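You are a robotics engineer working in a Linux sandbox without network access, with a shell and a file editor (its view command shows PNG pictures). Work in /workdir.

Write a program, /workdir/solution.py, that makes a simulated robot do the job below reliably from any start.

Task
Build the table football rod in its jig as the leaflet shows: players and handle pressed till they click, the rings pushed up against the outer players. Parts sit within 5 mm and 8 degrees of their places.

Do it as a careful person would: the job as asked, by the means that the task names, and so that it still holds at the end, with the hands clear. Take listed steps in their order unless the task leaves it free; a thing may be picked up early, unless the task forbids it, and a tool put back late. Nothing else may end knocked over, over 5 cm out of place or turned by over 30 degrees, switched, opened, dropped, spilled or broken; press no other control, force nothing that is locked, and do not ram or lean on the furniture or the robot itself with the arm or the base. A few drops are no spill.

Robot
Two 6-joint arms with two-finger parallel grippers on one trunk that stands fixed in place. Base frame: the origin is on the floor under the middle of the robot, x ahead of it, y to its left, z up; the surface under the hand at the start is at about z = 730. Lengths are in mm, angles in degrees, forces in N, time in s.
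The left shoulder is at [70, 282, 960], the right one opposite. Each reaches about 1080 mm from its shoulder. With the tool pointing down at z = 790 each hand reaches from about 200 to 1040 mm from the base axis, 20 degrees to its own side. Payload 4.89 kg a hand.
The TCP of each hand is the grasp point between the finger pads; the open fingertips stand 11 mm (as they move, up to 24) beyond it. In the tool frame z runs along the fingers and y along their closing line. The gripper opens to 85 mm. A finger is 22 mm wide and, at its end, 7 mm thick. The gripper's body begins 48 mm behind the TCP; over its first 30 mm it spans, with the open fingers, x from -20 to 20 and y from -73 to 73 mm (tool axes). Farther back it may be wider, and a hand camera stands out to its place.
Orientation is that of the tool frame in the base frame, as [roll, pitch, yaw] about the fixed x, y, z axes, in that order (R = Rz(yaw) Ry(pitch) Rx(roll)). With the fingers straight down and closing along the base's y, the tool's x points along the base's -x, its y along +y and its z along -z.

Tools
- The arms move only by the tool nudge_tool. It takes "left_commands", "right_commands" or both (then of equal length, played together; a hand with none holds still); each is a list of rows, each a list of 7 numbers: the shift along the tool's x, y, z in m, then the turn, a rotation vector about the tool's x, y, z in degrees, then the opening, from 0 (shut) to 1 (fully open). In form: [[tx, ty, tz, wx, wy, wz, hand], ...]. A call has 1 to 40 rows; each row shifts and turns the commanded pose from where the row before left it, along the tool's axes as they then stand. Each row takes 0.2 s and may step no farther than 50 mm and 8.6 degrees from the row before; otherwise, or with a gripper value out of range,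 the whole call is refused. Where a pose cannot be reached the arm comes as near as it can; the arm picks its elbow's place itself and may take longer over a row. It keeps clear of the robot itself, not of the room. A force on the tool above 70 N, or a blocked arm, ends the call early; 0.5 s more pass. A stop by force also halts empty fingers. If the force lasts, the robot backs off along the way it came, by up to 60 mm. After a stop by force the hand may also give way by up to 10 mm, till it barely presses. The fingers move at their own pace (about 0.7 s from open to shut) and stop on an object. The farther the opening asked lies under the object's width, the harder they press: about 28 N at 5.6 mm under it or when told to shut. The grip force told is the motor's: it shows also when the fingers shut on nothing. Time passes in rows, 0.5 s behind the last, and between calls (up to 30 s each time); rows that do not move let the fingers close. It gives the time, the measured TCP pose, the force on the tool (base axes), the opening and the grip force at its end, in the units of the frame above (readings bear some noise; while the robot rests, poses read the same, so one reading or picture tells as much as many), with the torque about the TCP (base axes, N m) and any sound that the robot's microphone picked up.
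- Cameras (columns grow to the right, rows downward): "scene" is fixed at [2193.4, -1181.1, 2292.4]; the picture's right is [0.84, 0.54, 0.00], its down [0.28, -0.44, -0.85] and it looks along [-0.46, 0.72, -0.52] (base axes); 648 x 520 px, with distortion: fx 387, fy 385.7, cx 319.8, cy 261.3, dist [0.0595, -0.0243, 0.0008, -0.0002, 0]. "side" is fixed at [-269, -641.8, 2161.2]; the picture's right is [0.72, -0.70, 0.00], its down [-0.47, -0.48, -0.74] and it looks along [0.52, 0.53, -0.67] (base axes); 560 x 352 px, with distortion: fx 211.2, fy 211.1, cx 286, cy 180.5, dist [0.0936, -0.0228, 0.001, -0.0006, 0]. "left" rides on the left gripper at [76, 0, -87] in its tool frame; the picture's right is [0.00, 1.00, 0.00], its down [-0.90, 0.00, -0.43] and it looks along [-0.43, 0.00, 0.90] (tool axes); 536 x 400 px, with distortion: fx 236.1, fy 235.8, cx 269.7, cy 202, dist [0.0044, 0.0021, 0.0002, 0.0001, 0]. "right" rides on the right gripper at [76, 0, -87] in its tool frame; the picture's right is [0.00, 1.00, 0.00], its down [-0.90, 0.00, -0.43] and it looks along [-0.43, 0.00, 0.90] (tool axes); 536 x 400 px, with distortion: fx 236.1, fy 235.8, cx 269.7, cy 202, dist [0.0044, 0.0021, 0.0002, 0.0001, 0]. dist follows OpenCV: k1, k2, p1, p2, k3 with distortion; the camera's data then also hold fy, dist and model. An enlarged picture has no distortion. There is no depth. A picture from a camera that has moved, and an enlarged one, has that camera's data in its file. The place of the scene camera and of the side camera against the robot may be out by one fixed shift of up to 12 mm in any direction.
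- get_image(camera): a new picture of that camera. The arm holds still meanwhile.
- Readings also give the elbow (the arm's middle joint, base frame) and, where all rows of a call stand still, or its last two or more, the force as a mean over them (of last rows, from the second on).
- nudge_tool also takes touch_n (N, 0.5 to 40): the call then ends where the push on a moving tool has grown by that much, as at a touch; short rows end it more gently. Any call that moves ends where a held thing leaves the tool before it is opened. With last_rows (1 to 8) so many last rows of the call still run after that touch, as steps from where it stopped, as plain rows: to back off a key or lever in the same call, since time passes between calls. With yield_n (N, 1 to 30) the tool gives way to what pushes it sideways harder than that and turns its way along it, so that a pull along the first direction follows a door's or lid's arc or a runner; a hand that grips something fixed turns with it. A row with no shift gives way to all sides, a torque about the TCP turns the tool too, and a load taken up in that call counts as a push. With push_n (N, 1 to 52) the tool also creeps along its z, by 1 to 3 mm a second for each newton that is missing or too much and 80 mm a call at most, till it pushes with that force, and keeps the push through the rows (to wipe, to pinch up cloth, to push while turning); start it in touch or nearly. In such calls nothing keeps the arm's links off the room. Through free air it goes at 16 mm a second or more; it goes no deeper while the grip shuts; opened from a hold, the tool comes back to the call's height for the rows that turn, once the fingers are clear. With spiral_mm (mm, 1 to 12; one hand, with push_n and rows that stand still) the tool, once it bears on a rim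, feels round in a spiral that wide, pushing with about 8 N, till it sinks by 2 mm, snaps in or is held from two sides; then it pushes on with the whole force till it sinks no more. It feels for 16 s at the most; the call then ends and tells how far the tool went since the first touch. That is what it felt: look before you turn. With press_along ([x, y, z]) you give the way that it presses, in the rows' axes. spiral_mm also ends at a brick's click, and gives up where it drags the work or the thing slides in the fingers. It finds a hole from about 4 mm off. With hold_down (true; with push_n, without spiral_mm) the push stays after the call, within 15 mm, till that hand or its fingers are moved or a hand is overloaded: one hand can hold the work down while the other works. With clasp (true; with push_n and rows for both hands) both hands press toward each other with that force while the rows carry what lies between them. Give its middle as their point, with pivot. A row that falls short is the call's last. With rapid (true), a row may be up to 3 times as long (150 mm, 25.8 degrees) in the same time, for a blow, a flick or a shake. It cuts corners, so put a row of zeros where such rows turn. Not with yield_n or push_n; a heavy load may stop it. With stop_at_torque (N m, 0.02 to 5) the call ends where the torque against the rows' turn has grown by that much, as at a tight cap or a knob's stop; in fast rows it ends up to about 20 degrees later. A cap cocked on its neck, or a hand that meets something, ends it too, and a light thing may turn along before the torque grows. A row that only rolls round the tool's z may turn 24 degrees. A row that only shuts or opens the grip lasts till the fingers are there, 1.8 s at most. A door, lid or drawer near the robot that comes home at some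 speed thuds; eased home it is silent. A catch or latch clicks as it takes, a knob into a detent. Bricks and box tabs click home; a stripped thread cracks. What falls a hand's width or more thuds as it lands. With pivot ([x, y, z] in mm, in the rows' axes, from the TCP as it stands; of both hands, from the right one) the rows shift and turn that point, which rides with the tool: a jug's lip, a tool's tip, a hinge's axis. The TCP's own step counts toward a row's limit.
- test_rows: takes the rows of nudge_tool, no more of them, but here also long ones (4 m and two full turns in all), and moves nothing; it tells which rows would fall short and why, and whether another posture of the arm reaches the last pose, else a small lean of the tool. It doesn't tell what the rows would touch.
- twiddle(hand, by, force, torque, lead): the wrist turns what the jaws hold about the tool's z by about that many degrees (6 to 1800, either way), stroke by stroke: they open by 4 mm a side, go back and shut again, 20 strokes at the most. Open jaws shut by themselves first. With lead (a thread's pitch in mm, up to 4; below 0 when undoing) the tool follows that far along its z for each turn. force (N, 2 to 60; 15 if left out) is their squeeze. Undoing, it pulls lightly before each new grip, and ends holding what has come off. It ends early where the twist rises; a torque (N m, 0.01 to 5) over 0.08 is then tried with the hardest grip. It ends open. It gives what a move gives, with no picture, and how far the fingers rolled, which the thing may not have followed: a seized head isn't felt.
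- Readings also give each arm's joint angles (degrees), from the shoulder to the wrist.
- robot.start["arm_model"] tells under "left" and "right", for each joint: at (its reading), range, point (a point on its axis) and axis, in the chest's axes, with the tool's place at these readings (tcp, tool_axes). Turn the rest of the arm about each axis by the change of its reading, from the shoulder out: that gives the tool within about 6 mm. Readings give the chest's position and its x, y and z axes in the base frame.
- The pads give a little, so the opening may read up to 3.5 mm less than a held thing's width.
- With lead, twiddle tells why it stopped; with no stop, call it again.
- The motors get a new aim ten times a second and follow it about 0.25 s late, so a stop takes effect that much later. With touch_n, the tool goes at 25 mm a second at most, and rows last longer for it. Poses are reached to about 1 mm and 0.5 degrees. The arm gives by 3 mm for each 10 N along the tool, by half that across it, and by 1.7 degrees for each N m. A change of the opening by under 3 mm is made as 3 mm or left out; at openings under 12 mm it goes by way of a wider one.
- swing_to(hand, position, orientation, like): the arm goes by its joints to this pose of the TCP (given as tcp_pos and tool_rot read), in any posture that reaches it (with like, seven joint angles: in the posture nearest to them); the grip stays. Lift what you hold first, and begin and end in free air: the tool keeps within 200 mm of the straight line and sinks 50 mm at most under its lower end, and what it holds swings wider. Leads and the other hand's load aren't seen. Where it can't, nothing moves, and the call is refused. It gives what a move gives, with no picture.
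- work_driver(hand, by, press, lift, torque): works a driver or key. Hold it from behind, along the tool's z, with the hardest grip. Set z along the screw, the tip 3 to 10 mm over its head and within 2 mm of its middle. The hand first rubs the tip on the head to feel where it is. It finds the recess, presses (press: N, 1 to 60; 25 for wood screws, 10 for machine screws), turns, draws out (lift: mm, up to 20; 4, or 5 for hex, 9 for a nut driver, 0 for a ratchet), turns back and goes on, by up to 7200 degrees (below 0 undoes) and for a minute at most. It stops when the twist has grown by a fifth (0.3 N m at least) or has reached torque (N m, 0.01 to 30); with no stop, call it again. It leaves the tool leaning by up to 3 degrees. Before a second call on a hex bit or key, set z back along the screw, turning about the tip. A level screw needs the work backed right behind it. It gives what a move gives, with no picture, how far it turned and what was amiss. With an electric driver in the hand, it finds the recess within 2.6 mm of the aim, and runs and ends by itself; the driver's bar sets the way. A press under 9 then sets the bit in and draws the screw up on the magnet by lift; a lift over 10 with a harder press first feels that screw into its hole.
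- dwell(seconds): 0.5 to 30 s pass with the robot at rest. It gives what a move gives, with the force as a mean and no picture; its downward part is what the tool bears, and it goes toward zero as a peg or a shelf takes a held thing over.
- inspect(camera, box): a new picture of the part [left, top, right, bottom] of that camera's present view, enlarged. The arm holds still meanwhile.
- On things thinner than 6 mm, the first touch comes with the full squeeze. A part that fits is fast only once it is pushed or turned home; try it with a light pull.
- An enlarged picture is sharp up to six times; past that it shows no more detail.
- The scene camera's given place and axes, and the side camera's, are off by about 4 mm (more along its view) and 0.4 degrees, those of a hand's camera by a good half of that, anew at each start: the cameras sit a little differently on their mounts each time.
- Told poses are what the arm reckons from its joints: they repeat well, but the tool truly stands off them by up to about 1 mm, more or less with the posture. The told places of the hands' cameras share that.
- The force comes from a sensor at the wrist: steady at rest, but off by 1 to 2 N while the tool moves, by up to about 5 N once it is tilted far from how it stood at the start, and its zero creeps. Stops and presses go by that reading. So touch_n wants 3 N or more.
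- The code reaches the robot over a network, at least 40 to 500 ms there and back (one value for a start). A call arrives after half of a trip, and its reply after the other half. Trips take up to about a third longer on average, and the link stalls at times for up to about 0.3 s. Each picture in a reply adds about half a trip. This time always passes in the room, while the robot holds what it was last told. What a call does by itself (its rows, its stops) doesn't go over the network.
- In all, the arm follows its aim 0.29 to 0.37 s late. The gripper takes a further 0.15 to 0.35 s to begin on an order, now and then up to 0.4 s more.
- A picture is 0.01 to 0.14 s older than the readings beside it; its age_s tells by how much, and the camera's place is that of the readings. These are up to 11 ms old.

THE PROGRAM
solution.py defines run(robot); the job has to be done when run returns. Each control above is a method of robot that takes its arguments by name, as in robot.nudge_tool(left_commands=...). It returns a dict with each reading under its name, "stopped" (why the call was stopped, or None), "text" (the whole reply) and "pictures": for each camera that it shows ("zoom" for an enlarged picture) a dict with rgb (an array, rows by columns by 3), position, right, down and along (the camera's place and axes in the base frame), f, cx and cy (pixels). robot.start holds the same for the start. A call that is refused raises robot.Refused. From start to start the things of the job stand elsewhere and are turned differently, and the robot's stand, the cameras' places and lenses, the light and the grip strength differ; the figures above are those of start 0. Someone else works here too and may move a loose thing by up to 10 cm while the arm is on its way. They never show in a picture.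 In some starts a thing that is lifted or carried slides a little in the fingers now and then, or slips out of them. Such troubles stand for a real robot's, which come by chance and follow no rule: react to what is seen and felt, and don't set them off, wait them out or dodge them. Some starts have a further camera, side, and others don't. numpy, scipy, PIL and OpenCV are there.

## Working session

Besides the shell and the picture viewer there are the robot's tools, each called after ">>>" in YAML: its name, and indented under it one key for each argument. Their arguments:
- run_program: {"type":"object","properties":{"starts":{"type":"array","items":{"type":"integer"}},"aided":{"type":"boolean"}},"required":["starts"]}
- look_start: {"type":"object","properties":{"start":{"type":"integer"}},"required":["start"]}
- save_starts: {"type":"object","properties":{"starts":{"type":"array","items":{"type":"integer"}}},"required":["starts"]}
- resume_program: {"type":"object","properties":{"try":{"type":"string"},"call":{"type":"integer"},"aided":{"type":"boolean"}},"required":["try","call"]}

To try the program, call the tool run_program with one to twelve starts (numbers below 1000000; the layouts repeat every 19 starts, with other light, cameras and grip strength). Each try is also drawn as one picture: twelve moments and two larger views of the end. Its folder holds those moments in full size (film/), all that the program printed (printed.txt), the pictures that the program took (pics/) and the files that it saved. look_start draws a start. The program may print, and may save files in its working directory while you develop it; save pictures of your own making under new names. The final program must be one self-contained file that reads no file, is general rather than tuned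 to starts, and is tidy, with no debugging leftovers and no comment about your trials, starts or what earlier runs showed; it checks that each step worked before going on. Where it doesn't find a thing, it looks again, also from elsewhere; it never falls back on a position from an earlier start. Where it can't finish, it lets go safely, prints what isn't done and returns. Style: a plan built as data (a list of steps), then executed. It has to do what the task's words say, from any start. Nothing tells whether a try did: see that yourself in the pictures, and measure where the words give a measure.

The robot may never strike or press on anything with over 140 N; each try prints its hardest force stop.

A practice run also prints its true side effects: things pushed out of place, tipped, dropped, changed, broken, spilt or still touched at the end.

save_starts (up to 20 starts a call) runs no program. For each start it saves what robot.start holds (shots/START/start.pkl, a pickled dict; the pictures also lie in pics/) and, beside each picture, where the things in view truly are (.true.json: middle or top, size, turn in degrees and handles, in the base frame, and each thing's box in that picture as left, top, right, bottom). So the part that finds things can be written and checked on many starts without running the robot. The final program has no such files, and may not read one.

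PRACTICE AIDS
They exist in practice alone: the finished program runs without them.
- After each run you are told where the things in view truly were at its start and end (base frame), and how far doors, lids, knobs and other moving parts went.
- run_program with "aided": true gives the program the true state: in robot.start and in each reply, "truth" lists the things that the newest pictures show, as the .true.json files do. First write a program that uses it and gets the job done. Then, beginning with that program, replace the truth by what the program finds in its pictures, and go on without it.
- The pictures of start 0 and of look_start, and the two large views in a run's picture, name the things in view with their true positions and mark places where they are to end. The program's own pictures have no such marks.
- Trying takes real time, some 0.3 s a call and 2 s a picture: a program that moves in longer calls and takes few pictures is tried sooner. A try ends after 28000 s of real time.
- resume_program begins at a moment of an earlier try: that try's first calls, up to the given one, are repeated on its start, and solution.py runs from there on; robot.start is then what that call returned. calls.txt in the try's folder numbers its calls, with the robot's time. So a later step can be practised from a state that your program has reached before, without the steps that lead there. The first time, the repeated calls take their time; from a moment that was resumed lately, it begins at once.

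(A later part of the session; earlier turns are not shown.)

```bash
cd /workdir && sed -n 420,830p solution.py
```

```text
        if sum(len(steps) for steps, _, _ in found) < 6:
            raise LookupError
        steps, pixel, slopes = (np.concatenate(values) for values in zip(*found))
        return steps / kind.shape.contrast, pixel, slopes * spread

    try:
        _, pixel, slopes = measure(np.zeros(1), 0.2)
        doubt, fine = np.sqrt((slopes ** 2).sum(1).mean()), max(0.3, 0.5 * np.median(pixel))
        for scale in (1.0, 0.5, 0.25, 0.12):
            if doubt * scale > fine:
                offsets = np.linspace(-1, 1, 61) * 3 * doubt * scale
                steps, _, slopes = measure(offsets, 0.2 + 0.15 * doubt * scale)
                tries = chance.normal(size=(4000, 12)) * scale * np.linspace(0, 1, 4000)[:, None] ** 0.2
                index = np.clip(np.rint(30 + tries @ slopes.T / (offsets[1] - offsets[0])), 0, 60).astype(int)
                score = np.log1p(np.minimum(steps, 5))[np.arange(len(steps)), index].mean(1)
                state += tries[np.argmax(score - 0.01 * (((state + tries) ** 2) * (spread > 0)).sum(1))]
        for reach in np.array([4.0, 2.5, 2.0]) * fine:
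            offsets = np.linspace(-1.3, 1.3, 27) * reach
            steps, pixel, slopes = measure(offsets, 0.2)
            found, weight = strongest_steps(steps, offsets, reach)
            noise, change = np.hypot(0.15, 0.25 * pixel), np.zeros(12)
            for softness in (3.0, 2.0, 1.5, 1.2, 1.0, 1.0):
                miss = (found - slopes @ change) / noise
                trust = 0.3 * weight / noise ** 2 / (1 + (miss / softness) ** 2)
                normal = slopes.T @ (slopes * trust[:, None]) + np.eye(12)
                change = np.linalg.solve(normal, slopes.T @ (trust * found) - state)
            state += change
    except LookupError:
        state[:] = 0
        return apply(), 0.0
    return apply(), float(np.mean(weight * (np.abs(miss) < 2.2)))


def strongest_steps(steps, offsets, reach):
    """For each edge the offset of its best peak, and how clear that is (0 to 1)."""
    inner = steps[:, 1:-1]
    peaks = (inner >= steps[:, :-2]) & (inner > steps[:, 2:])
    score = peaks * np.sqrt(np.minimum(inner, 5)) * np.exp(-0.7 * (offsets[1:-1] / reach) ** 2)
    best, rows = score.argmax(1) + 1, np.arange(len(steps))
    before, top, after = (steps[rows, best + k] for k in (-1, 0, 1))
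    between = np.clip(0.5 * (before - after) / np.minimum(before - 2 * top + after, -1e-9), -1, 1)
    return offsets[best] + between * (offsets[1] - offsets[0]), (score.max(1) > 0) * top ** 2 / (top ** 2 + 0.36)


# ------------------------------------------------------------------ spotting things by their colours

class TopView:
    """The colour shares on a level plane, averaged over the pictures so that moving shadows and glints fade."""

    CORNER, SIZE, CELL = np.array([100.0, -860.0]), (520, 800), 2.0

    def __init__(self, pictures, height):
        summed, total = defaultdict(float), 0.0
        cells = np.moveaxis(np.indices(np.array(self.SIZE) // 4), 0, -1) * 4 + 1.5
        spots = np.dstack([cells * self.CELL + self.CORNER, np.full(cells.shape[:2], height)])
        for picture in pictures:
            steepness = unit(picture.pose[:3, 3] - spots)[..., 2]
            seen = steepness > 0.5
            seen[seen] = picture.sees(spots[seen])
            weight = cv2.erode(seen.astype(np.uint8), np.ones((2, 2))) * steepness ** 6
            pixels, weight = (cv2.resize(np.float32(a), self.SIZE[::-1]) for a in (picture.project(spots), weight))
            total += weight
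            for colour in picture.colours:
                summed[colour] += weight * picture.share(colour, pixels)
        total = np.where(total > 0.01, total, np.nan)    # NaN where no picture shows the plane
        self.height, self.shares = height, {colour: share / total for colour, share in summed.items()}

    def at(self, colour, points):
        cells = np.clip(np.rint((points[:, :2] - self.CORNER) / self.CELL), 0, np.subtract(self.SIZE, 1)).astype(int)
        return self.shares[colour][cells[:, 0], cells[:, 1]]

    def table(self):
        """The cells within the outline of the green top."""
        green = cv2.morphologyEx(np.uint8(self.shares["green"] > 0.7), cv2.MORPH_OPEN, np.ones((13, 13)))
        return cv2.fillConvexPoly(green, cv2.convexHull(cv2.findNonZero(green)), 1) > 0 if green.any() else green > 0

    def mean(self, colour, cells, points, yaw=0.0):
        """The mean share at the points of a thing that stands turned by `yaw` at each of the cells; NaN if unseen."""
        shifts = np.rint(points @ level((0, 0, 0), yaw)[:2, :2].T / self.CELL).astype(int) @ (self.SIZE[1], 1)
        values = self.shares[colour].take((cells @ (self.SIZE[1], 1))[:, None] + shifts, mode="clip")
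        count = np.isfinite(values).sum(1)
        return np.where(count >= 0.5 * len(points), np.nansum(values, 1) / np.maximum(count, 1), np.nan)

    def spot(self, looks, yaws, least, within):
        """Where the looks fit, as (score, pose) pairs from the best down. A look is a colour, the points that have it,
        and groups of points that don't."""
        anchor = looks[0][1].mean(0)
        cells = np.argwhere((self.shares[looks[0][0]] > 0.3) & within)
        cells = cells[(cells % max(1, int(np.sqrt(len(cells) / 6000))) == 0).all(1)]
        scores = np.zeros((len(cells), len(yaws)))
        for k, yaw in enumerate(yaws):
            for colour, inside, outsides in looks:
                there, *around = (self.mean(colour, cells, points - anchor, yaw) for points in (inside, *outsides))
                scores[:, k] += np.nan_to_num(there - np.fmax.reduce([np.zeros(len(cells)), *around])) / len(looks)
        found, best = [], scores.max(1)
        while len(cells) and best.max() > least:
            k = best.argmax()
            pose = level([*cells[k] * self.CELL + self.CORNER, self.height], yaws[scores[k].argmax()])
            found.append((best[k], pose @ frame([*-anchor, 0])))
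            best[np.linalg.norm(cells - cells[k], axis=1) * self.CELL < 25] = 0
        return found


def fit_looks(pictures, looks, start, spreads):
    """The plane near `start` on which the looks fit best, leaning as it may, and their score there."""
    chance, states = np.random.default_rng(0), np.zeros((1, 6))

    def share(colour, points):
        placed = carry(start, states[:, None, :3] + points @ turns.transpose(0, 2, 1)[:, :2])
        in_view = [p.sees(carry(start, points @ np.eye(2, 3))).any() + 0.01 for p in pictures]
        return np.average([p.share(colour, p.project(placed)).mean(1) for p in pictures], 0, in_view)

    for scale in (1.6, 0.7, 0.4, 0.25, 0.15, 0.1):
        states = np.repeat(states, 3200 // len(states), axis=0)
        states += chance.normal(size=states.shape) * spreads * scale * chance.random((len(states), 1)) ** 0.5
        turns = Rotation.from_euler("xyz", states[:, 3:], degrees=True).as_matrix()
        scores = np.zeros(len(states))
        for colour, inside, outsides in looks:
            around = np.max([np.zeros(len(states)), *(share(colour, points) for points in outsides)], axis=0)
            scores += (share(colour, inside) - around) / len(looks)
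        best = np.argsort(-scores)[:40]
        states = states[best]
    return start @ frame(states[0, :3], turn_of(turns[best[0]])), scores.max()


def patch(xs, ys, counts=(4, 4)):
    return np.array([(x, y) for x in np.linspace(*xs, counts[0]) for y in np.linspace(*ys, counts[1])])


def block(colour, xs, half, ends=True):
    """The look of a block of one colour with less of it at its sides, and beyond its ends."""
    inner = (xs[0] + 3, xs[1] - 3)
    count = int(np.clip((xs[1] - xs[0]) // 8, 3, 30))
    outsides = [patch(inner, (y, y), (count, 1)) for y in (-half - 8, half + 8)]
    outsides += [patch((x, x), (4 - half, half - 4), (1, 5)) for x in (xs[0] - 9, xs[1] + 9) if ends]
    return colour, patch(inner, (3 - half, half - 3), (count, 5)), outsides


def flat_ring_looks(colour, bore, radius):
    spokes = np.stack([np.cos(np.arange(12) * np.pi / 6), np.sin(np.arange(12) * np.pi / 6)], 1)
    return [(colour, spokes * (bore + radius) / 2, np.split(spokes * (radius + 9), 4))]


def shell_looks(front):
    stripe, chest = patch((26, 29), (-10, 10), (2, 5)), patch((35, 39), (-12, 12), (2, 5))
    return [block("red", (0, 22), 16.9, ends=False), block("white", (-20, 0), 13.9), block("red", (-47.6, -31.8), 9.9),
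            block("black", (-64, -47.6), 12), ("red", chest, [patch((52, 58), (-6, 6), (2, 3))]),
            ("red", chest, [stripe]) if front else ("red", stripe, [])]


def rod_looks(bare):
    """`bare` is how much of each end has the plain table on both sides."""
    def line(first, last, y=0):
        return patch((first, last), (y, y), (10, 1))

    ends = ((bare - 300, -292), (300 - bare, 292))
    return [("other", line(-190, 190), []),
            *[("other", line(*end), [line(*end, y) for y in (-16, 16)]) for end in ends],
            *[("other", line(286 * s, 296 * s), [line(304 * s, 314 * s)]) for s in (-1, 1)]]


def jig_looks():
    inside = [patch((-62, 58), (-212, 212), (2, 12)), patch((-40, 40), (-212, 212), (4, 2)), patch((0, 0), (-140, 140))]
    sides = [patch((x, x), (-212, 212), (1, 12)) for x in (-86, 82)]
    ends = [patch((-62, 58), (y, y)) for y in (-237, 237)]
    return [("wood", np.vstack(inside), sides + ends), *[("green", side, [np.vstack(inside)]) for side in sides]]


def leaflet_looks():
    return [("other", patch((8, 20), (-200, 200), (2, 20)), [patch((-6, -12), (-200, 200), (2, 20))]),
            *[("other", patch((6, 16), (185 * s, 203 * s)), [patch((0, 10), (218 * s, 232 * s))]) for s in (-1, 1)],
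            ("white", patch((8, 60), (-200, 200), (4, 20)), [])]


# ------------------------------------------------------------------ the things of the job

@dataclass(eq=False)
class Kind:
    name: str
    shape: Shape
    looks: tuple = ()
    count: int = 1
    length: float = 0.0
    radius: float = 0.0       # of a part that is round about its x
    grips: tuple = ()         # x and z of the fingertips, and the width between them
    squeeze: float = 0.0      # the opening asked for while it is held
    flat_looks: tuple = ()    # of a ring that lies on its face

    def rolled(self, by=0):
        """The part's pose about its long axis."""
        return frame(turn=(by, 0, 0)) @ frame((0, 0, 0 if self.radius else -7))

    def middle(self, pose):
        return pose @ inverse(self.rolled())


@dataclass(eq=False)
class Thing:
    kind: Kind
    pose: np.ndarray


def ring(name, colour, count, bore, profile, grip, squeeze=0.0):
    half, radius = np.max(profile, axis=0)
    return Kind(name, ring_shape(bore, profile), [block(colour, (-half, half), radius)], count, 2 * half, radius,
                (grip, (grip[0], -2, grip[2])), squeeze, flat_ring_looks(colour, bore, radius))


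KNEES, HIPS, CHEST, HEAD = (-34, 2.5, 20.7), (-15, 2.7, 27.9), (20, 3, 33.9), (57, 2.5, 18.6)
PEG, STRIPE = ("red", patch((-11, -9.5), (-0.7, 0.7)), 10), ("white", patch((26, 29), (-11, 11)), 7)
JIG = Kind("jig", jig_shape(), jig_looks())
LEAFLET = Kind("leaflet", leaflet_shape(), leaflet_looks())
BACK = Kind("back shell", shell_shape(False), shell_looks(False), 3, 128, grips=(HIPS, CHEST))
FRONT = Kind("front shell", shell_shape(True), shell_looks(True), 3, 128, grips=(HIPS, KNEES, HEAD))
ROD = Kind("rod", rod_shape(), rod_looks(bare=100), 1, 600, 8,
           (*product((0, 15, 30, 45), (-10, -5), (16,)), *product(range(0, 50, 7), (-3,), (16,))))
TIPS = Kind("rod's ends", tips_shape())
SPACER = ring("spacer", "white", 2, 9.2, bevelled(15.07, 6.06), (5.5, -7, 30))
BUFFER = ring("buffer", "black", 2, 8.5, [(3.5 * k - 14, 16 + k % 2) for k in range(9)], (0, -8, 33.5), squeeze=29.5)
BEARING = ring("bearing", "blue", 1, 9.2, bevelled(18.05, 10.06), (2, -9, 36))
HANDLE = Kind("handle", handle_shape(), [block("brown", (-50, 50), 16), block("brown", (-50, 50), 16, ends=False)],
              1, 100, 16, ((15, -8, 31.8), (15, -4, 31.8)))
RINGS, SHELLS = (SPACER, BUFFER, BEARING), (BACK, FRONT)
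ROD_PLACE = level((GROOVE, -COLLARS, AXIS), -90)


def on_rod(y):
    """The place of a ring or the handle; its x points away from the middle."""
    return level((GROOVE, y, AXIS), np.copysign(90, y))


def missing(kind, things):
    return kind.count - sum(thing.kind is kind for thing in things)


# ------------------------------------------------------------------ finding the parts

def mark_shown(pictures, colour, pose, mark, height):
    """How well each picture shows a colour at the points of a small mark on a part, give or take a little."""
    marks = patch((-1.5, 1.5), (-1.5, 1.5))[:, None] + mark
    points = carry(pose, np.dstack([marks, np.full(marks.shape[:2], height)]))
    shares = [p.share(colour, p.project(points), plain=True) * p.sees(points) for p in pictures]
    return [share.mean(1).max() for share in shares]


def own_colour(kind, pictures, pose, hiders):
    """How much a round part at this pose shows its own colour, in the picture where it is lit best."""
    edges, shares = kind.shape.edges, []
    points, normals = carry(pose, edges[:, :3]), unit(edges[:, 6:9] + edges[:, 9:12]) @ pose[:3, :3].T
    for picture in pictures:
        shown = (dot(unit(picture.pose[:3, 3] - points), normals) > 0.6) & picture.sees(points, hiders)
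        share = picture.share(kind.looks[0][0], picture.project(points[None]), plain=True)[0, shown]
        shares.append(share.sum() / (len(share) + 3))
    return max(shares)


def identify(pictures, kind, guess, loose, hiders):
    """Like `locate`, with the support raised or lowered by what the colours tell: a shell's peg or stripe shows
    which face is up, the collars show which way round the rod lies, and the other parts are of one colour."""
    pose, support = locate(pictures, kind, guess, loose, hiders)
    if kind in SHELLS:
        colour, mark, rise = PEG if kind is BACK else STRIPE
        shown = np.mean(mark_shown(pictures, colour, pose, mark, 7 + np.copysign(rise, pose[2, 2])))
        return pose, support + pose[2, 2] * np.interp(shown, (0.2, 0.6), (-0.12, 0.12))
    if kind is ROD:
        shown = max(mark_shown(pictures, "black", pose, patch((-19.25, 19.25), (-5, 5), (2, 4)) - (COLLARS, 0), 8))
        return pose, support + np.interp(shown, (0.2, 0.45), (-0.3, 0))
    shown = own_colour(kind, pictures, pose, hiders)
    return pose, support + np.interp(shown, (0, 0.15, 0.55, 0.85), (-0.3, 0, 0, 0.15))


def best_turn(pictures, kind, guess, turns, loose, hiders):
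    """The best match, as pose and support, with the guess turned by each of the yaws."""
    return max((identify(pictures, kind, guess @ level((0, 0, 0), turn), loose, hiders) for turn in turns),
               key=lambda match: match[1])


def covered(kind, pose, things):
    """Whether the middle of a thing lies over or under one of the things."""
    points = carry(pose, [(x, y, 0) for x in np.array([-0.3, 0, 0.3]) * kind.length for y in (-7, 0, 7)])
    return blocked(points + (0, 0, 60), points - (0, 0, 60), things).mean() > 0.2


def sighting(kind):
    """The height above the table and the yaws at which a kind is sought, and the least score of its looks."""
    return ((28, np.arange(45, 136), 0.65) if kind is ROD else
            (12, np.arange(0, 360, 5), 0.5) if kind in SHELLS else (20, np.arange(0, 180, 10), 0.22))


def nearest_pictures(pictures, pose, count):
    ends = carry(pose, [(-15, 0, 0), (0, 0, 0), (15, 0, 0)])
    return sorted((p for p in pictures if p.sees(ends).all()), key=lambda p: distance(p.pose, pose))[:count]


def recognise(kind, pictures, spot, hiders):
    """The best match, as pose and support, for a part that lies about where its colours were spotted."""
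    if not pictures:
        return spot, 0.0
    turns = (0, 90) if kind in RINGS else (0, 180) if kind.radius else (0,)
    loose = (6, 4, 2, 0, 0, 1 if kind is ROD else 10 if kind.radius else 4)
    return best_turn(pictures, kind, raised(spot, -12 * (kind in SHELLS)), turns, loose, hiders)


def find_parts(pictures, table, within, known):
    """The parts that the pictures show lying the usual way up, apart from the known things."""
    views = {height: TopView(pictures, table + height) for height in (12, 20, 28)}
    found = []
    for group in ((ROD,), SHELLS, (BEARING, BUFFER), (SPACER,), (HANDLE,)):
        wanted, hiders, spots, matches = sum(missing(kind, known) for kind in group), known + found, [], []
        for kind in group if wanted else ():
            height, yaws, least = sighting(kind)
            spots += [(score, kind, pose) for score, pose in views[height].spot(kind.looks, yaws, least, within)]
        for score, kind, spot in sorted(spots, key=lambda spot: -spot[0]):
            if len(matches) < wanted + 3 and not covered(kind, spot, hiders[1:] + [thing for _, thing in matches]):
                pose, support = recognise(kind, nearest_pictures(pictures, spot, 2), spot, hiders)
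                if support > 0.3:
                    matches.append((score + support, Thing(kind, pose)))
        for _, thing in sorted(matches, key=lambda match: -match[0]):
            if missing(thing.kind, known + found) and not covered(thing.kind, thing.pose, (known + found)[1:]):
                found.append(thing)
    return found


def postures(kind):
    """The ways that a part may have come to rest: its looks, each with the poses that it may have on their plane."""
    if kind in SHELLS:
        return [(kind.looks[:-1], [kind.rolled(by) for by in range(0, 360, 45)])]
    if kind in RINGS:
        leaning = [level((0, 0, 0), yaw) @ frame(turn=(0, -45, 0)) for yaw in range(0, 360, 60)]
        return [(kind.looks, [level((0, 0, 0), yaw) for yaw in range(0, 180, 36)] + leaning),
                (kind.flat_looks, [frame((0, 0, -down), (0, -90, 0)) for down in (0, 6)])]
    if kind is ROD:
        return [(rod_looks(bare=30), [level((0, 0, z), yaw) @ frame(turn=(0, pitch, 0))
                                      for z, yaw, pitch in product((-10, 0, 10), (0, 180), (-1.5, 0, 1.5))])]
    return [(kind.looks, [level((0, 0, 0), yaw) for yaw in (0, 180)])]


def stray_spots(kind, views, within):
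    """Where the colours of a part show, however it lies, from the likeliest place down."""
    _, yaws, least = sighting(kind)
    spots, apart = [], []
    for (looks, _), view in product(postures(kind), views):
        spots += view.spot(looks, yaws, 0.6 * least, within)
    for _, pose in sorted(spots, key=lambda spot: -spot[0]):
        if all(distance(pose, other) > 55 for other in apart):
            apart.append(pose)
    return apart


def make_out(kind, pictures, spot, known):
    """The best match, as pose and support, for a part that lies anyhow near a spot and is none of the known things."""
    def possible(match):
        points = carry(match[0], kind.shape.points())
        return np.mean(blocked(points, points, known) | (points[:, 2] < known[0].pose[2, 3])) < 0.25

    for picture in pictures:
        picture.fade([picture.gripper], 0)
        picture.fade(known[1:], 0.5)
    spreads, loose = (((12, 25, 12, 0, 0.7, 3), (3, 3, 5, 0, 1, 0.5)) if kind is ROD else
                      ((30, 30, 12, 8, 12, 120), (3, 3, 4, 0, 12, 12) if kind in RINGS else (3, 2, 4, 14, 5, 3)))
    starts, matches = [spot, raised(spot, 32)] if covered(kind, spot, known) else [spot], []    # it may lie on top
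    for (looks, poses), start in product(postures(kind), starts):
        plane, score = fit_looks(pictures, looks, start, spreads)
        plane = level(plane[:3, 3], yaw_of(plane)) if kind in RINGS else plane
        matches += [identify(pictures, kind, plane @ pose, loose, known) for pose in poses if score > 0.15]
    for count, scale in ((5, 0.8), (2, 0.4)):
        best = sorted(filter(possible, matches), key=lambda match: match[1])[-count:]
        matches = [identify(pictures, kind, pose, np.multiply(loose, scale), known) for pose, _ in best]
    return max(filter(possible, matches), key=lambda match: match[1], default=(spot, 0.0))


# ------------------------------------------------------------------ holding the parts

@dataclass
class Hold:
    tool: np.ndarray       # in the part's axes
    width: float
    cost: float
    direct: bool = True    # whether the part can go to its place in this hold


def grip_pose(grip, yaw=0, tilt=0):
    """The tool in a part's axes."""
    x, z, width = grip
    return backed(tool_pose((x, 0, z + 11 * abs(np.sin(np.radians(tilt)))), yaw, tilt), fingertip(width))


def holds(kind):
    flips = (0, 180) if kind in (*SHELLS, ROD) else (0,)
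    for (rank, tilt), (order, grip), flip in product(enumerate((0, 15, -12, 30)), enumerate(kind.grips), flips):
        yield Hold(grip_pose(grip, flip, tilt), grip[2], 8 * rank + 2 * order + flip / 180)
    if kind in RINGS:
        yield Hold(grip_pose((7.5 - kind.length / 2, -17, kind.grips[0][2]), 0, 57), kind.grips[0][2], 40)
    for roll, tilt, flip in product((0, 180, 90, -90), (0, -15, -30), flips) if kind in SHELLS else ():
        for order, grip in enumerate(((-10, 10, 14), (35, 10, 14)) if roll % 180 else (HIPS, CHEST, KNEES, HEAD)):
            yield Hold(kind.middle(np.eye(4)) @ kind.rolled(roll) @ grip_pose(grip, flip, tilt), grip[2],
                       80 + 2 * order - tilt, direct=False)


def ways_to_take(thing, target):
    """The tool's poses on a part, with their holds, from the plainest to the most awkward."""
    kind, ways = thing.kind, []
    lean = np.radians(12 * (kind is ROD))    # away from the leaflet behind it
    rolls = range(0, 360, 12) if kind.radius else (0, 12, -12)
    for hold, end, roll in product(holds(kind), (0, 180) if kind in RINGS else (0,), rolls):
        tool = kind.middle(thing.pose) @ level((0, 0, 0), end) @ kind.rolled(roll) @ hold.tool
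        slant = angle(tool[:3, 2], np.array([np.sin(lean), 0, -np.cos(lean)]))
        if slant < 46:
            ways.append((slant + hold.cost + angle(tool[:3, 1], (target @ hold.tool)[:3, 1]) / 30, tool, hold))
    return [(tool, hold) for _, tool, hold in sorted(ways, key=lambda way: way[0])]
```

```bash
cd /workdir && sed -n 830,1230p solution.py
```

```text
# ------------------------------------------------------------------ an arm

class Trouble(Exception):
    """Something did not go as planned."""


class Arm:
    def __init__(self, robot, side, last_seen):
        start, self.last_seen = robot.start, last_seen
        self.robot, self.side, self.outward = robot, side, 1 if side == "left" else -1
        self.base = np.add(start["arm_model"][side]["point"][0][:2], start["chest position"][:2])
        self.opening = 85.0
        self.clicks = self.pops = 0
        self.load = None          # what the fingers hold, in the tool's axes
        self.taken = None         # how it sat there at first
        self.least_width = 0.0    # under this the load is gone
        self.way = []             # the tool's poses from where the load can be left up into free air
        self.jig = None           # where this arm finds the jig
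        self.mount = np.eye(4)
        self.read(start)
        self.aim = self.pose      # where the tool stands but for the chance error of each move
        self.camera = Picture(start["pictures"][side], self.mount, None)
        self.camera.told = inverse(self.pose) @ self.camera.told

    def read(self, reply):
        self.pose = frame(reply[self.side + "_tcp_pos"])
        self.pose[:3, :3] = Rotation.from_euler("xyz", reply[self.side + "_tool_rot"], degrees=True).as_matrix()
        self.width, self.force = reply[self.side + "_grip_width"], np.array(reply[self.side + "_wrist_force"])
        heard = reply["text"].partition("heard:")[2].partition("\n")[0]
        self.clicks += "snap" in heard or "click" in heard
        self.pops += heard.count("pop")

    def held(self):
        """The load where it is now, as a list."""
        return [Thing(self.load.kind, self.pose @ self.load.pose)] if self.load else []

    def look(self, at=None, span=0.0):
        """A picture, or an enlarged one of the `span` mm around a point."""
        if at is None:
            data = self.robot.get_image(camera=self.side)["pictures"][self.side]
        else:
            point = carry(inverse(self.pose), at)
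            half = span * self.camera.focal * (1, 0.75) / np.linalg.norm(point - self.camera.pose[:3, 3])
            middle = np.clip(self.camera.project(point), half, self.camera.rgb.shape[1::-1] - half)
            box = [int(edge) for edge in (*(middle - half), *(middle + half))]
            data = self.robot.inspect(camera=self.side, box=box)["pictures"]["zoom"]
        return Picture(data, self.mount, Thing(Kind("gripper", gripper_shape(self.width)), self.pose))

    def bearing(self, pose):
        return np.degrees(np.arctan2(*(pose[:2, 3] - self.base)[::-1]))

    def heading(self, pose):
        """The tool's yaw, counted the way that the wrist can turn."""
        return self.bearing(pose) + (yaw_of(pose) - self.bearing(pose) + 180) % 360 - 180

    def reach(self, pose):
        return np.linalg.norm(pose[:2, 3] - self.base)

    def rows(self, poses, step=45.0, turn=7.5):
        """Rows through the poses in straight lines that bend only to keep away from the shoulder."""
        rows, last = [], self.aim
        for start, goal in zip([self.aim, *poses], poses):
            swing, shift = self.heading(goal) - self.heading(start), goal[:3, 3] - start[:3, 3]
            rest = turn_of(inverse(start) @ frame(turn=(0, 0, -swing)) @ goal)
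            count = int(max(np.linalg.norm(shift) / step, (abs(swing) + np.linalg.norm(rest)) / turn)) + 1
            for share in np.arange(1, count + 1) / count:
                pose = frame(turn=(0, 0, swing * share)) @ start @ frame(turn=rest * share)
                pose[:3, 3] = start[:3, 3] + shift * share
                nearest = min(self.reach(start), self.reach(goal), 330)
                pose[:2, 3] = self.base + (pose[:2, 3] - self.base) * max(1, nearest / self.reach(pose))
                rows.append(self.row(inverse(last) @ pose))
                last = pose
        return rows

    def row(self, change):
        return np.r_[change[:3, 3] / 1000, turn_of(change), self.opening / 85].tolist()

    def can_reach(self, poses):
        rows = self.rows(poses, step=300, turn=60)
        try:
            return "fall short" not in self.robot.test_rows(**{self.side + "_commands": rows})["text"]
        except self.robot.Refused:
            return False

    def play(self, rows, **options):
        """Runs the rows and tells whether they were stopped."""
        for first in range(0, len(rows), 40):
            reply = self.robot.nudge_tool(**{self.side + "_commands": rows[first:first + 40]}, **options)
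            self.read(reply)
            for row in rows[first:first + 40]:
                self.aim = self.aim @ frame(np.multiply(row[:3], 1000), row[3:6])
            miss = inverse(self.aim) @ self.pose
            trust = 1 if reply["stopped"] or not slight(miss, 1.3) else 0.35
            self.aim = self.aim @ frame(miss[:3, 3] * trust, turn_of(miss) * trust)
            for thing in self.held():
                self.last_seen[thing.kind] = thing.pose
                if self.width < self.least_width:
                    self.load, self.opening = None, self.least_width + 13
                    raise Trouble(f"the {thing.kind.name} slipped out of the fingers")
            if reply["stopped"]:
                return True
        return False

    def go(self, *poses, within=1.3):
        """Moves through free air, then makes up for what is left over."""
        for _ in range(3):
            if self.play(self.rows(poses)):
                raise Trouble(f"the {self.side} arm was stopped on its way")
            poses = poses[-1:]
            if slight(inverse(self.pose) @ poses[0], within):
                return
        if distance(self.pose, poses[0]) > within + 2:
            raise Trouble(f"the {self.side} arm falls short")

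    def feel(self, *poses, force=6.0, step=2.0):
        """Moves slowly through the poses and tells whether the tool met something on the way."""
        return self.play(self.rows(poses, step) + [self.row(np.eye(4))] * 2, touch_n=force)

    def press(self, direction, limit=42.0, most=21.0):
        """Presses on by small steps till a click or the limit, eases off again and tells whether it clicked."""
        step, clicks, before, steps = self.pose[:3, :3].T @ direction * 1.5, self.clicks, self.force, 0
        while self.clicks == clicks and (before - self.force) @ direction < limit and 1.5 * steps < most:
            self.play([self.row(frame(step))])
            steps += 1
        while (before - self.force) @ direction > 4 and steps:
            self.play([self.row(frame(-step))])
            steps -= 1
        return self.clicks > clicks

    def grip(self, opening):
        """Sets the fingers, anew where a stop has halted them."""
        self.opening = opening
        for _ in range(3):
            if not self.play([self.row(np.eye(4))]):
                return

    def close_in(self, tool, kind):
        if self.feel(tool, step=5) and distance(self.pose, tool) > 3:
            raise Trouble(f"the fingers met something on their way to the {kind.name}")

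    def grasp(self, kind, tool, hold):
        """Moves the open fingers onto a part and shuts them."""
        self.close_in(tool, kind)
        x, _, z = (inverse(self.pose) @ tool)[:3, 3]
        self.grip(kind.squeeze)
        if kind.squeeze:
            self.play([self.row(np.eye(4))] * 2)
        self.least_width = kind.squeeze + 0.6 if kind.squeeze else hold.width - 3.5
        if not self.least_width < self.width < hold.width + 2.5:
            self.grip(hold.width + 10)
            raise Trouble(f"the fingers missed the {kind.name}")
        self.taken = frame((x, 0, z)) @ inverse(hold.tool)
        self.load = Thing(kind, self.taken)

    def release(self):
        self.load = None
        self.grip(self.width + 10)


# ------------------------------------------------------------------ the job

ALOFT, HIGH = TABLE + 104, TABLE + 310    # for carrying, and for looking over the table
LANE = 120.0                              # up to this x of the jig the hand can turn clear of the leaflet
VIEWS = ({"right": ((450, -520), (730, -520), (730, -130), (450, -130)), "left": ((730, 260), (450, 260))},
         {"right": ((420, -330), (600, -600), (760, -330), (600, -60)), "left": ((600, 400), (760, 90), (420, 90))})
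JIG_VIEWS = (((10, 0, 160), 0, 0), ((0, 40, 150), 90, 0), ((0, 0, 110), 0, 35), ((0, -40, 150), -90, 0))
NEST_TRIES = ((0, 0), (0, 0), (0.5, 0), (0, -0.5), (0, 0.5), (-0.6, 0), (0.7, -0.7), (0.7, 0.7), (-1.2, 0), (1.4, 0))
BORE_TRIES = ((0, 0), (0, -1.5), (0, 1.5), *product((1.2, -1.2), (0, -1.5, 1.5)), (0, 3), (0, -3), (2.4, 0), (-2.4, 0),
              (0, 4.5))
WAYS_OUT = [(0, 0), *(level((0, 0, 0), yaw)[:2, 0] * far for far in (35, 70, 110) for yaw in range(0, 360, 45))]
SURE = 0.55                               # the support from which a match counts


def aloft(pose):
    return raised(pose, max(0, ALOFT - pose[2, 3]))


class Job:
    def __init__(self, robot):
        self.last_seen = {}                    # for each kind, where to look first if one is missing
        self.arms = {side: Arm(robot, side, self.last_seen) for side in ("left", "right")}
        self.out = list(self.arms.values())    # the arms that are not parked
        self.fixed, self.built, self.loose = [], [], []
        self.surveys, self.ground = 0, None
        self.misses = self.searches = 0        # since a part was last picked up

    # ---------------------------------------------------------- what is where

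    @property
    def jig(self):
        return self.fixed[0].pose

    @property
    def known(self):
        return self.fixed + self.built + self.loose

    def hiders(self, arm, but=None):
        return [thing for thing in self.fixed[:1] + self.built + arm.held() if thing is not but]

    def placed(self, kind, place):
        """The part that has been built in at a place, or None."""
        return next((t for t in self.built if t.kind is kind and distance(t.pose, self.jig @ place) < 150), None)

    def forget(self, thing):
        (self.built if thing in self.built else self.loose).remove(thing)
        self.last_seen[thing.kind] = thing.pose

    # ---------------------------------------------------------- getting about

    def in_lane(self, pose):
        return frame((min(0, self.jig[0, 3] + LANE - pose[0, 3]), 0, 0)) @ pose if self.fixed else pose

    def route(self, start, goal):
        up, over = aloft(start), aloft(goal)
        if distance(up, over) < 50 and np.linalg.norm(turn_of(inverse(up) @ over)) < 20:
            return [up, over, goal]
        return [up, self.in_lane(up), self.in_lane(over), over, goal]

    def park(self, arm):
        if arm in self.out:
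            up = aloft(arm.pose) if self.fixed else raised(arm.pose, max(0, HIGH - arm.pose[2, 3]))
            arm.go(up, self.in_lane(up), tool_pose((400, 560 * arm.outward, HIGH), 0, 15), within=8)
            self.out.remove(arm)

    def other(self, arm):
        return self.arms["left" if arm.side == "right" else "right"]

    def travel(self, arm, goal, within=1.3):
        self.park(self.other(arm))
        self.out = [arm]
        arm.go(*self.route(arm.pose, goal), within=within)

    def nearest_arms(self, *poses):
        return sorted(self.arms.values(), key=lambda arm: max(map(arm.reach, poses)) - 60 * (arm in self.out))

    def arm_for(self, start, *poses):
        """The arm that can travel to `start` and go on through the poses, or None."""
        for arm in self.nearest_arms(start, *poses):
            if max(map(arm.reach, [start, *poses])) < 1000:
                self.park(self.other(arm))
                if arm.can_reach([*self.route(arm.pose, start), *poses]):
                    return arm
        return None

    # ---------------------------------------------------------- looking

    def look_over_table(self):
        pictures = {"left": [], "right": []}
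        for side, views in VIEWS[self.surveys % len(VIEWS)].items():
            arm = self.arms[side]
            self.park(arm)
            self.park(self.other(arm))
            self.out, arm.opening = [arm], 85
            for x, y in views:
                arm.go(tool_pose((x, y, HIGH), 0, 15), within=8)
                pictures[side].append(arm.look())
        self.surveys += 1
        return pictures["right"] + pictures["left"]

    @staticmethod
    def find_jig(pictures):
        view = TopView(pictures, TABLE + 14)
        for _, spot in view.spot(JIG.looks, np.arange(-30, 31, 2), 0.77, view.table()):
            right = [picture for picture in pictures if picture.mount is pictures[0].mount]
            return locate(right, JIG, raised(spot, -14), (5, 5, 0, 0, 0, 1))[0]
        raise Trouble("the jig is not to be seen")

    def calibrate(self, arm, jig):
        """Finds the jig and the camera's mount together, from views with the tool turned different ways."""
        pictures, matches = [], []
        for (x, y, z), yaw, tilt in JIG_VIEWS:
            self.travel(arm, jig @ tool_pose((x, y + 100 * arm.outward, z), yaw, tilt), within=8)
            pictures.append(arm.look())
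        for shift in product((0, -5, 5), (0, -6, 6), (0,)):
            arm.mount[:] = np.eye(4)
            match = locate(pictures, JIG, jig @ frame(shift), (2.5, 2.5, 2.5, 0.1, 0.1, 0.5),
                           loose_mount=(2.5, 2.5, 2.5, 0.4, 0.4, 0.4))
            matches.append((*match, arm.mount.copy()))
        jig, _, arm.mount[:] = max(matches, key=lambda match: match[1])
        board = jig @ frame((0, 95 * arm.outward, 0)) @ grip_pose((15, BOARD, 0))
        arm.opening = 0
        self.travel(arm, raised(board, 14))
        if not arm.feel(raised(board, -6), force=4):
            raise Trouble("the jig is not to be felt")
        jig = raised(jig, arm.pose[2, 3] - board[2, 3])
        for _ in range(2):
            jig, support = locate(pictures, JIG, jig, (1, 1, 0, 0.05, 0.05, 0.2),
                                  loose_mount=(1, 1, 1, 0.15, 0.15, 0.15))
        if support < 0.5:
            arm.mount[:] = np.eye(4)
            raise Trouble("the jig is not made out")
        arm.jig = jig
        return pictures

    def survey(self, *_):
        """Finds all the loose parts anew, and the first time the jig and the leaflet."""
        pictures = self.look_over_table()
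        if not all(arm.jig is not None for arm in self.arms.values()):
            self.fixed = [Thing(JIG, self.find_jig(pictures))]
            for arm in self.arms.values():
                pictures += self.calibrate(arm, self.jig)
                self.fixed[0].pose = arm.jig
        self.ground = TopView(pictures, self.jig[2, 3])
        within = self.ground.table()
        if missing(LEAFLET, self.fixed):
            spots = self.ground.spot(LEAFLET.looks, np.arange(-20, 21), 0.77, within)
            self.fixed += [Thing(LEAFLET, pose) for _, pose in spots[:1]]
        self.loose = find_parts(pictures, self.jig[2, 3], within, self.fixed + self.built)
        self.loose.sort(key=lambda thing: -thing.pose[1, 3])

    def search(self, kind):
        """Looks for a missing part where it was last seen, then wherever its colours show."""
        if missing(kind, self.known) and kind in self.last_seen:
            self.examine(kind, self.last_seen.pop(kind))
        if missing(kind, self.known):
            self.searches += 1
            if self.searches > 7:
                raise Trouble(f"the {kind.name} is nowhere to be found")
            pictures = self.look_over_table()
            within = TopView(pictures, self.jig[2, 3]).table()
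            for picture in pictures:
                picture.fade([thing for thing in self.known if thing.kind is not JIG], 0)
            views = [TopView(pictures, self.jig[2, 3] + height) for height in (12, 30, 48)]
            for spot in stray_spots(kind, views, within)[:4]:
                if missing(kind, self.known):
                    self.examine(kind, spot)

    def examine(self, kind, near, again=True):
        """Looks at a spot from three sides and tells whether the part lies there, or hangs on the rod."""
        spot, aside = level((*near[:2, 3], self.jig[2, 3] + 20), yaw_of(near)), 200 if kind is ROD else 75
        views = [self.in_lane(tool_pose(spot[:3, 3] + (-10, y, 110), 0, tilt))
                 for y, tilt in ((aside, 0), (0, 35), (-aside, 0))]
        arm, pictures = self.arm_for(*views), []
        if not arm:
            return False
        arm.opening = 0 if kind is ROD else 85    # open fingers would hide the rod's ends
        for view in views:
            self.travel(arm, view, within=8)
            pictures.append(arm.look() if kind is ROD else arm.look(spot[:3, 3], 120))
        pose, support = make_out(kind, pictures, spot, self.known)
        off_centre = support > 0.3 and np.linalg.norm((pose - spot)[:2, 3]) > 40
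        if again and off_centre and self.examine(kind, pose, again=False):
            return True
        if support > SURE:
            on_axis = np.linalg.norm((inverse(self.jig @ ROD_PLACE) @ pose)[1:3, 3]) < 5
            threaded = kind in (*RINGS, HANDLE) and on_axis
            if threaded:
                y = (inverse(self.jig) @ pose)[1, 3]
                pose = self.jig @ on_rod(y)
            (self.built if threaded else self.loose).insert(0, Thing(kind, pose))
        return support > SURE

    def find_load(self, arm, pictures, wary):
        """Measures how the load sits in the fingers. If `wary`, it takes less to believe that it has slid."""
        kind = arm.load.kind
        squashed = np.diag([1, arm.width / kind.grips[0][2] if kind.squeeze else 1, 1, 1])
        pitch = 0.2 if kind is ROD else 0.4
        tight = np.array([1.5, 0.6, 0.5 if kind.radius else 0.3, 0, pitch, pitch])
        wide = tight * (4, 1, 14, 0, 12, 1) + ((0, 0.4, 0, 7, 0, 0) if kind in SHELLS else 0)
        firm, slid = (locate(pictures, kind, arm.pose @ guess @ squashed, loose, self.built)
                      for guess, loose in ((arm.taken, tight), (arm.load.pose, wide)))
        pose, support = slid if slid[1] > firm[1] + (0.04 if wary else 0.12) else firm
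        load = inverse(arm.pose) @ pose @ inverse(squashed)
        if support > 0.35:
            arm.load.pose = frame(load[:3, 3], turn_of(load))

    # ---------------------------------------------------------- taking and leaving

    def hand_fits(self, tool, width):
        """Whether the open hand gets from the lane to a pose without touching anything."""
        hand, near = hand_points(width + 10), backed(tool, 32)
        return (carry(tool, hand)[:, 2].min() > self.jig[2, 3]
                and clear(hand, [tool, near, aloft(near), self.in_lane(aloft(near))], self.known))

    def way_out(self, kind, tool, hold):
        """The way on which a part is lifted, sideways at first if it lies under something; None if there is none."""
        body = carry(inverse(hold.tool), kind.shape.points())
        body = body[~blocked(carry(tool, body), carry(tool, body), self.known)]    # all but where it rests on things
        both = np.vstack([body, hand_points(hold.width + 10)])
        lift = max(ALOFT - tool[2, 3], TABLE + 70 - carry(tool, body)[:, 2].min(), 20)
        for rise, (x, y) in product((4, 0), WAYS_OUT):
            up, out, top = raised(tool, rise), frame((x, y, rise)) @ tool, frame((x, y, lift)) @ tool
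            legs = [up, out] if x or y else [], [raised(out, 2 * rise), top, self.in_lane(top)]
            if all(clear(both, leg, self.known) for leg in legs):
                return [tool, up, out, top]
        return None

    def plan_grasp(self, thing, place):
        """The arm, the hold and the way out with which a part can be taken; after misses, less plain ones."""
        kind, target, skip = thing.kind, self.jig @ place, (0, 0, 2, 6)[self.misses % 4]
        grasps = ((tool, hold) for tool, hold in ways_to_take(thing, target) if self.hand_fits(tool, hold.width))
        for tool, hold in islice(grasps, skip, skip + 24):
            way = self.way_out(kind, tool, hold)
            if way:
                goal = target @ hold.tool
                entry = goal if kind.length > 100 else target @ frame((90, 0, 0)) @ hold.tool
                onward = [*self.route(way[-1], entry), goal] if hold.direct else []
                arm = self.arm_for(backed(tool, 32), *way, *onward)
                if arm:
```

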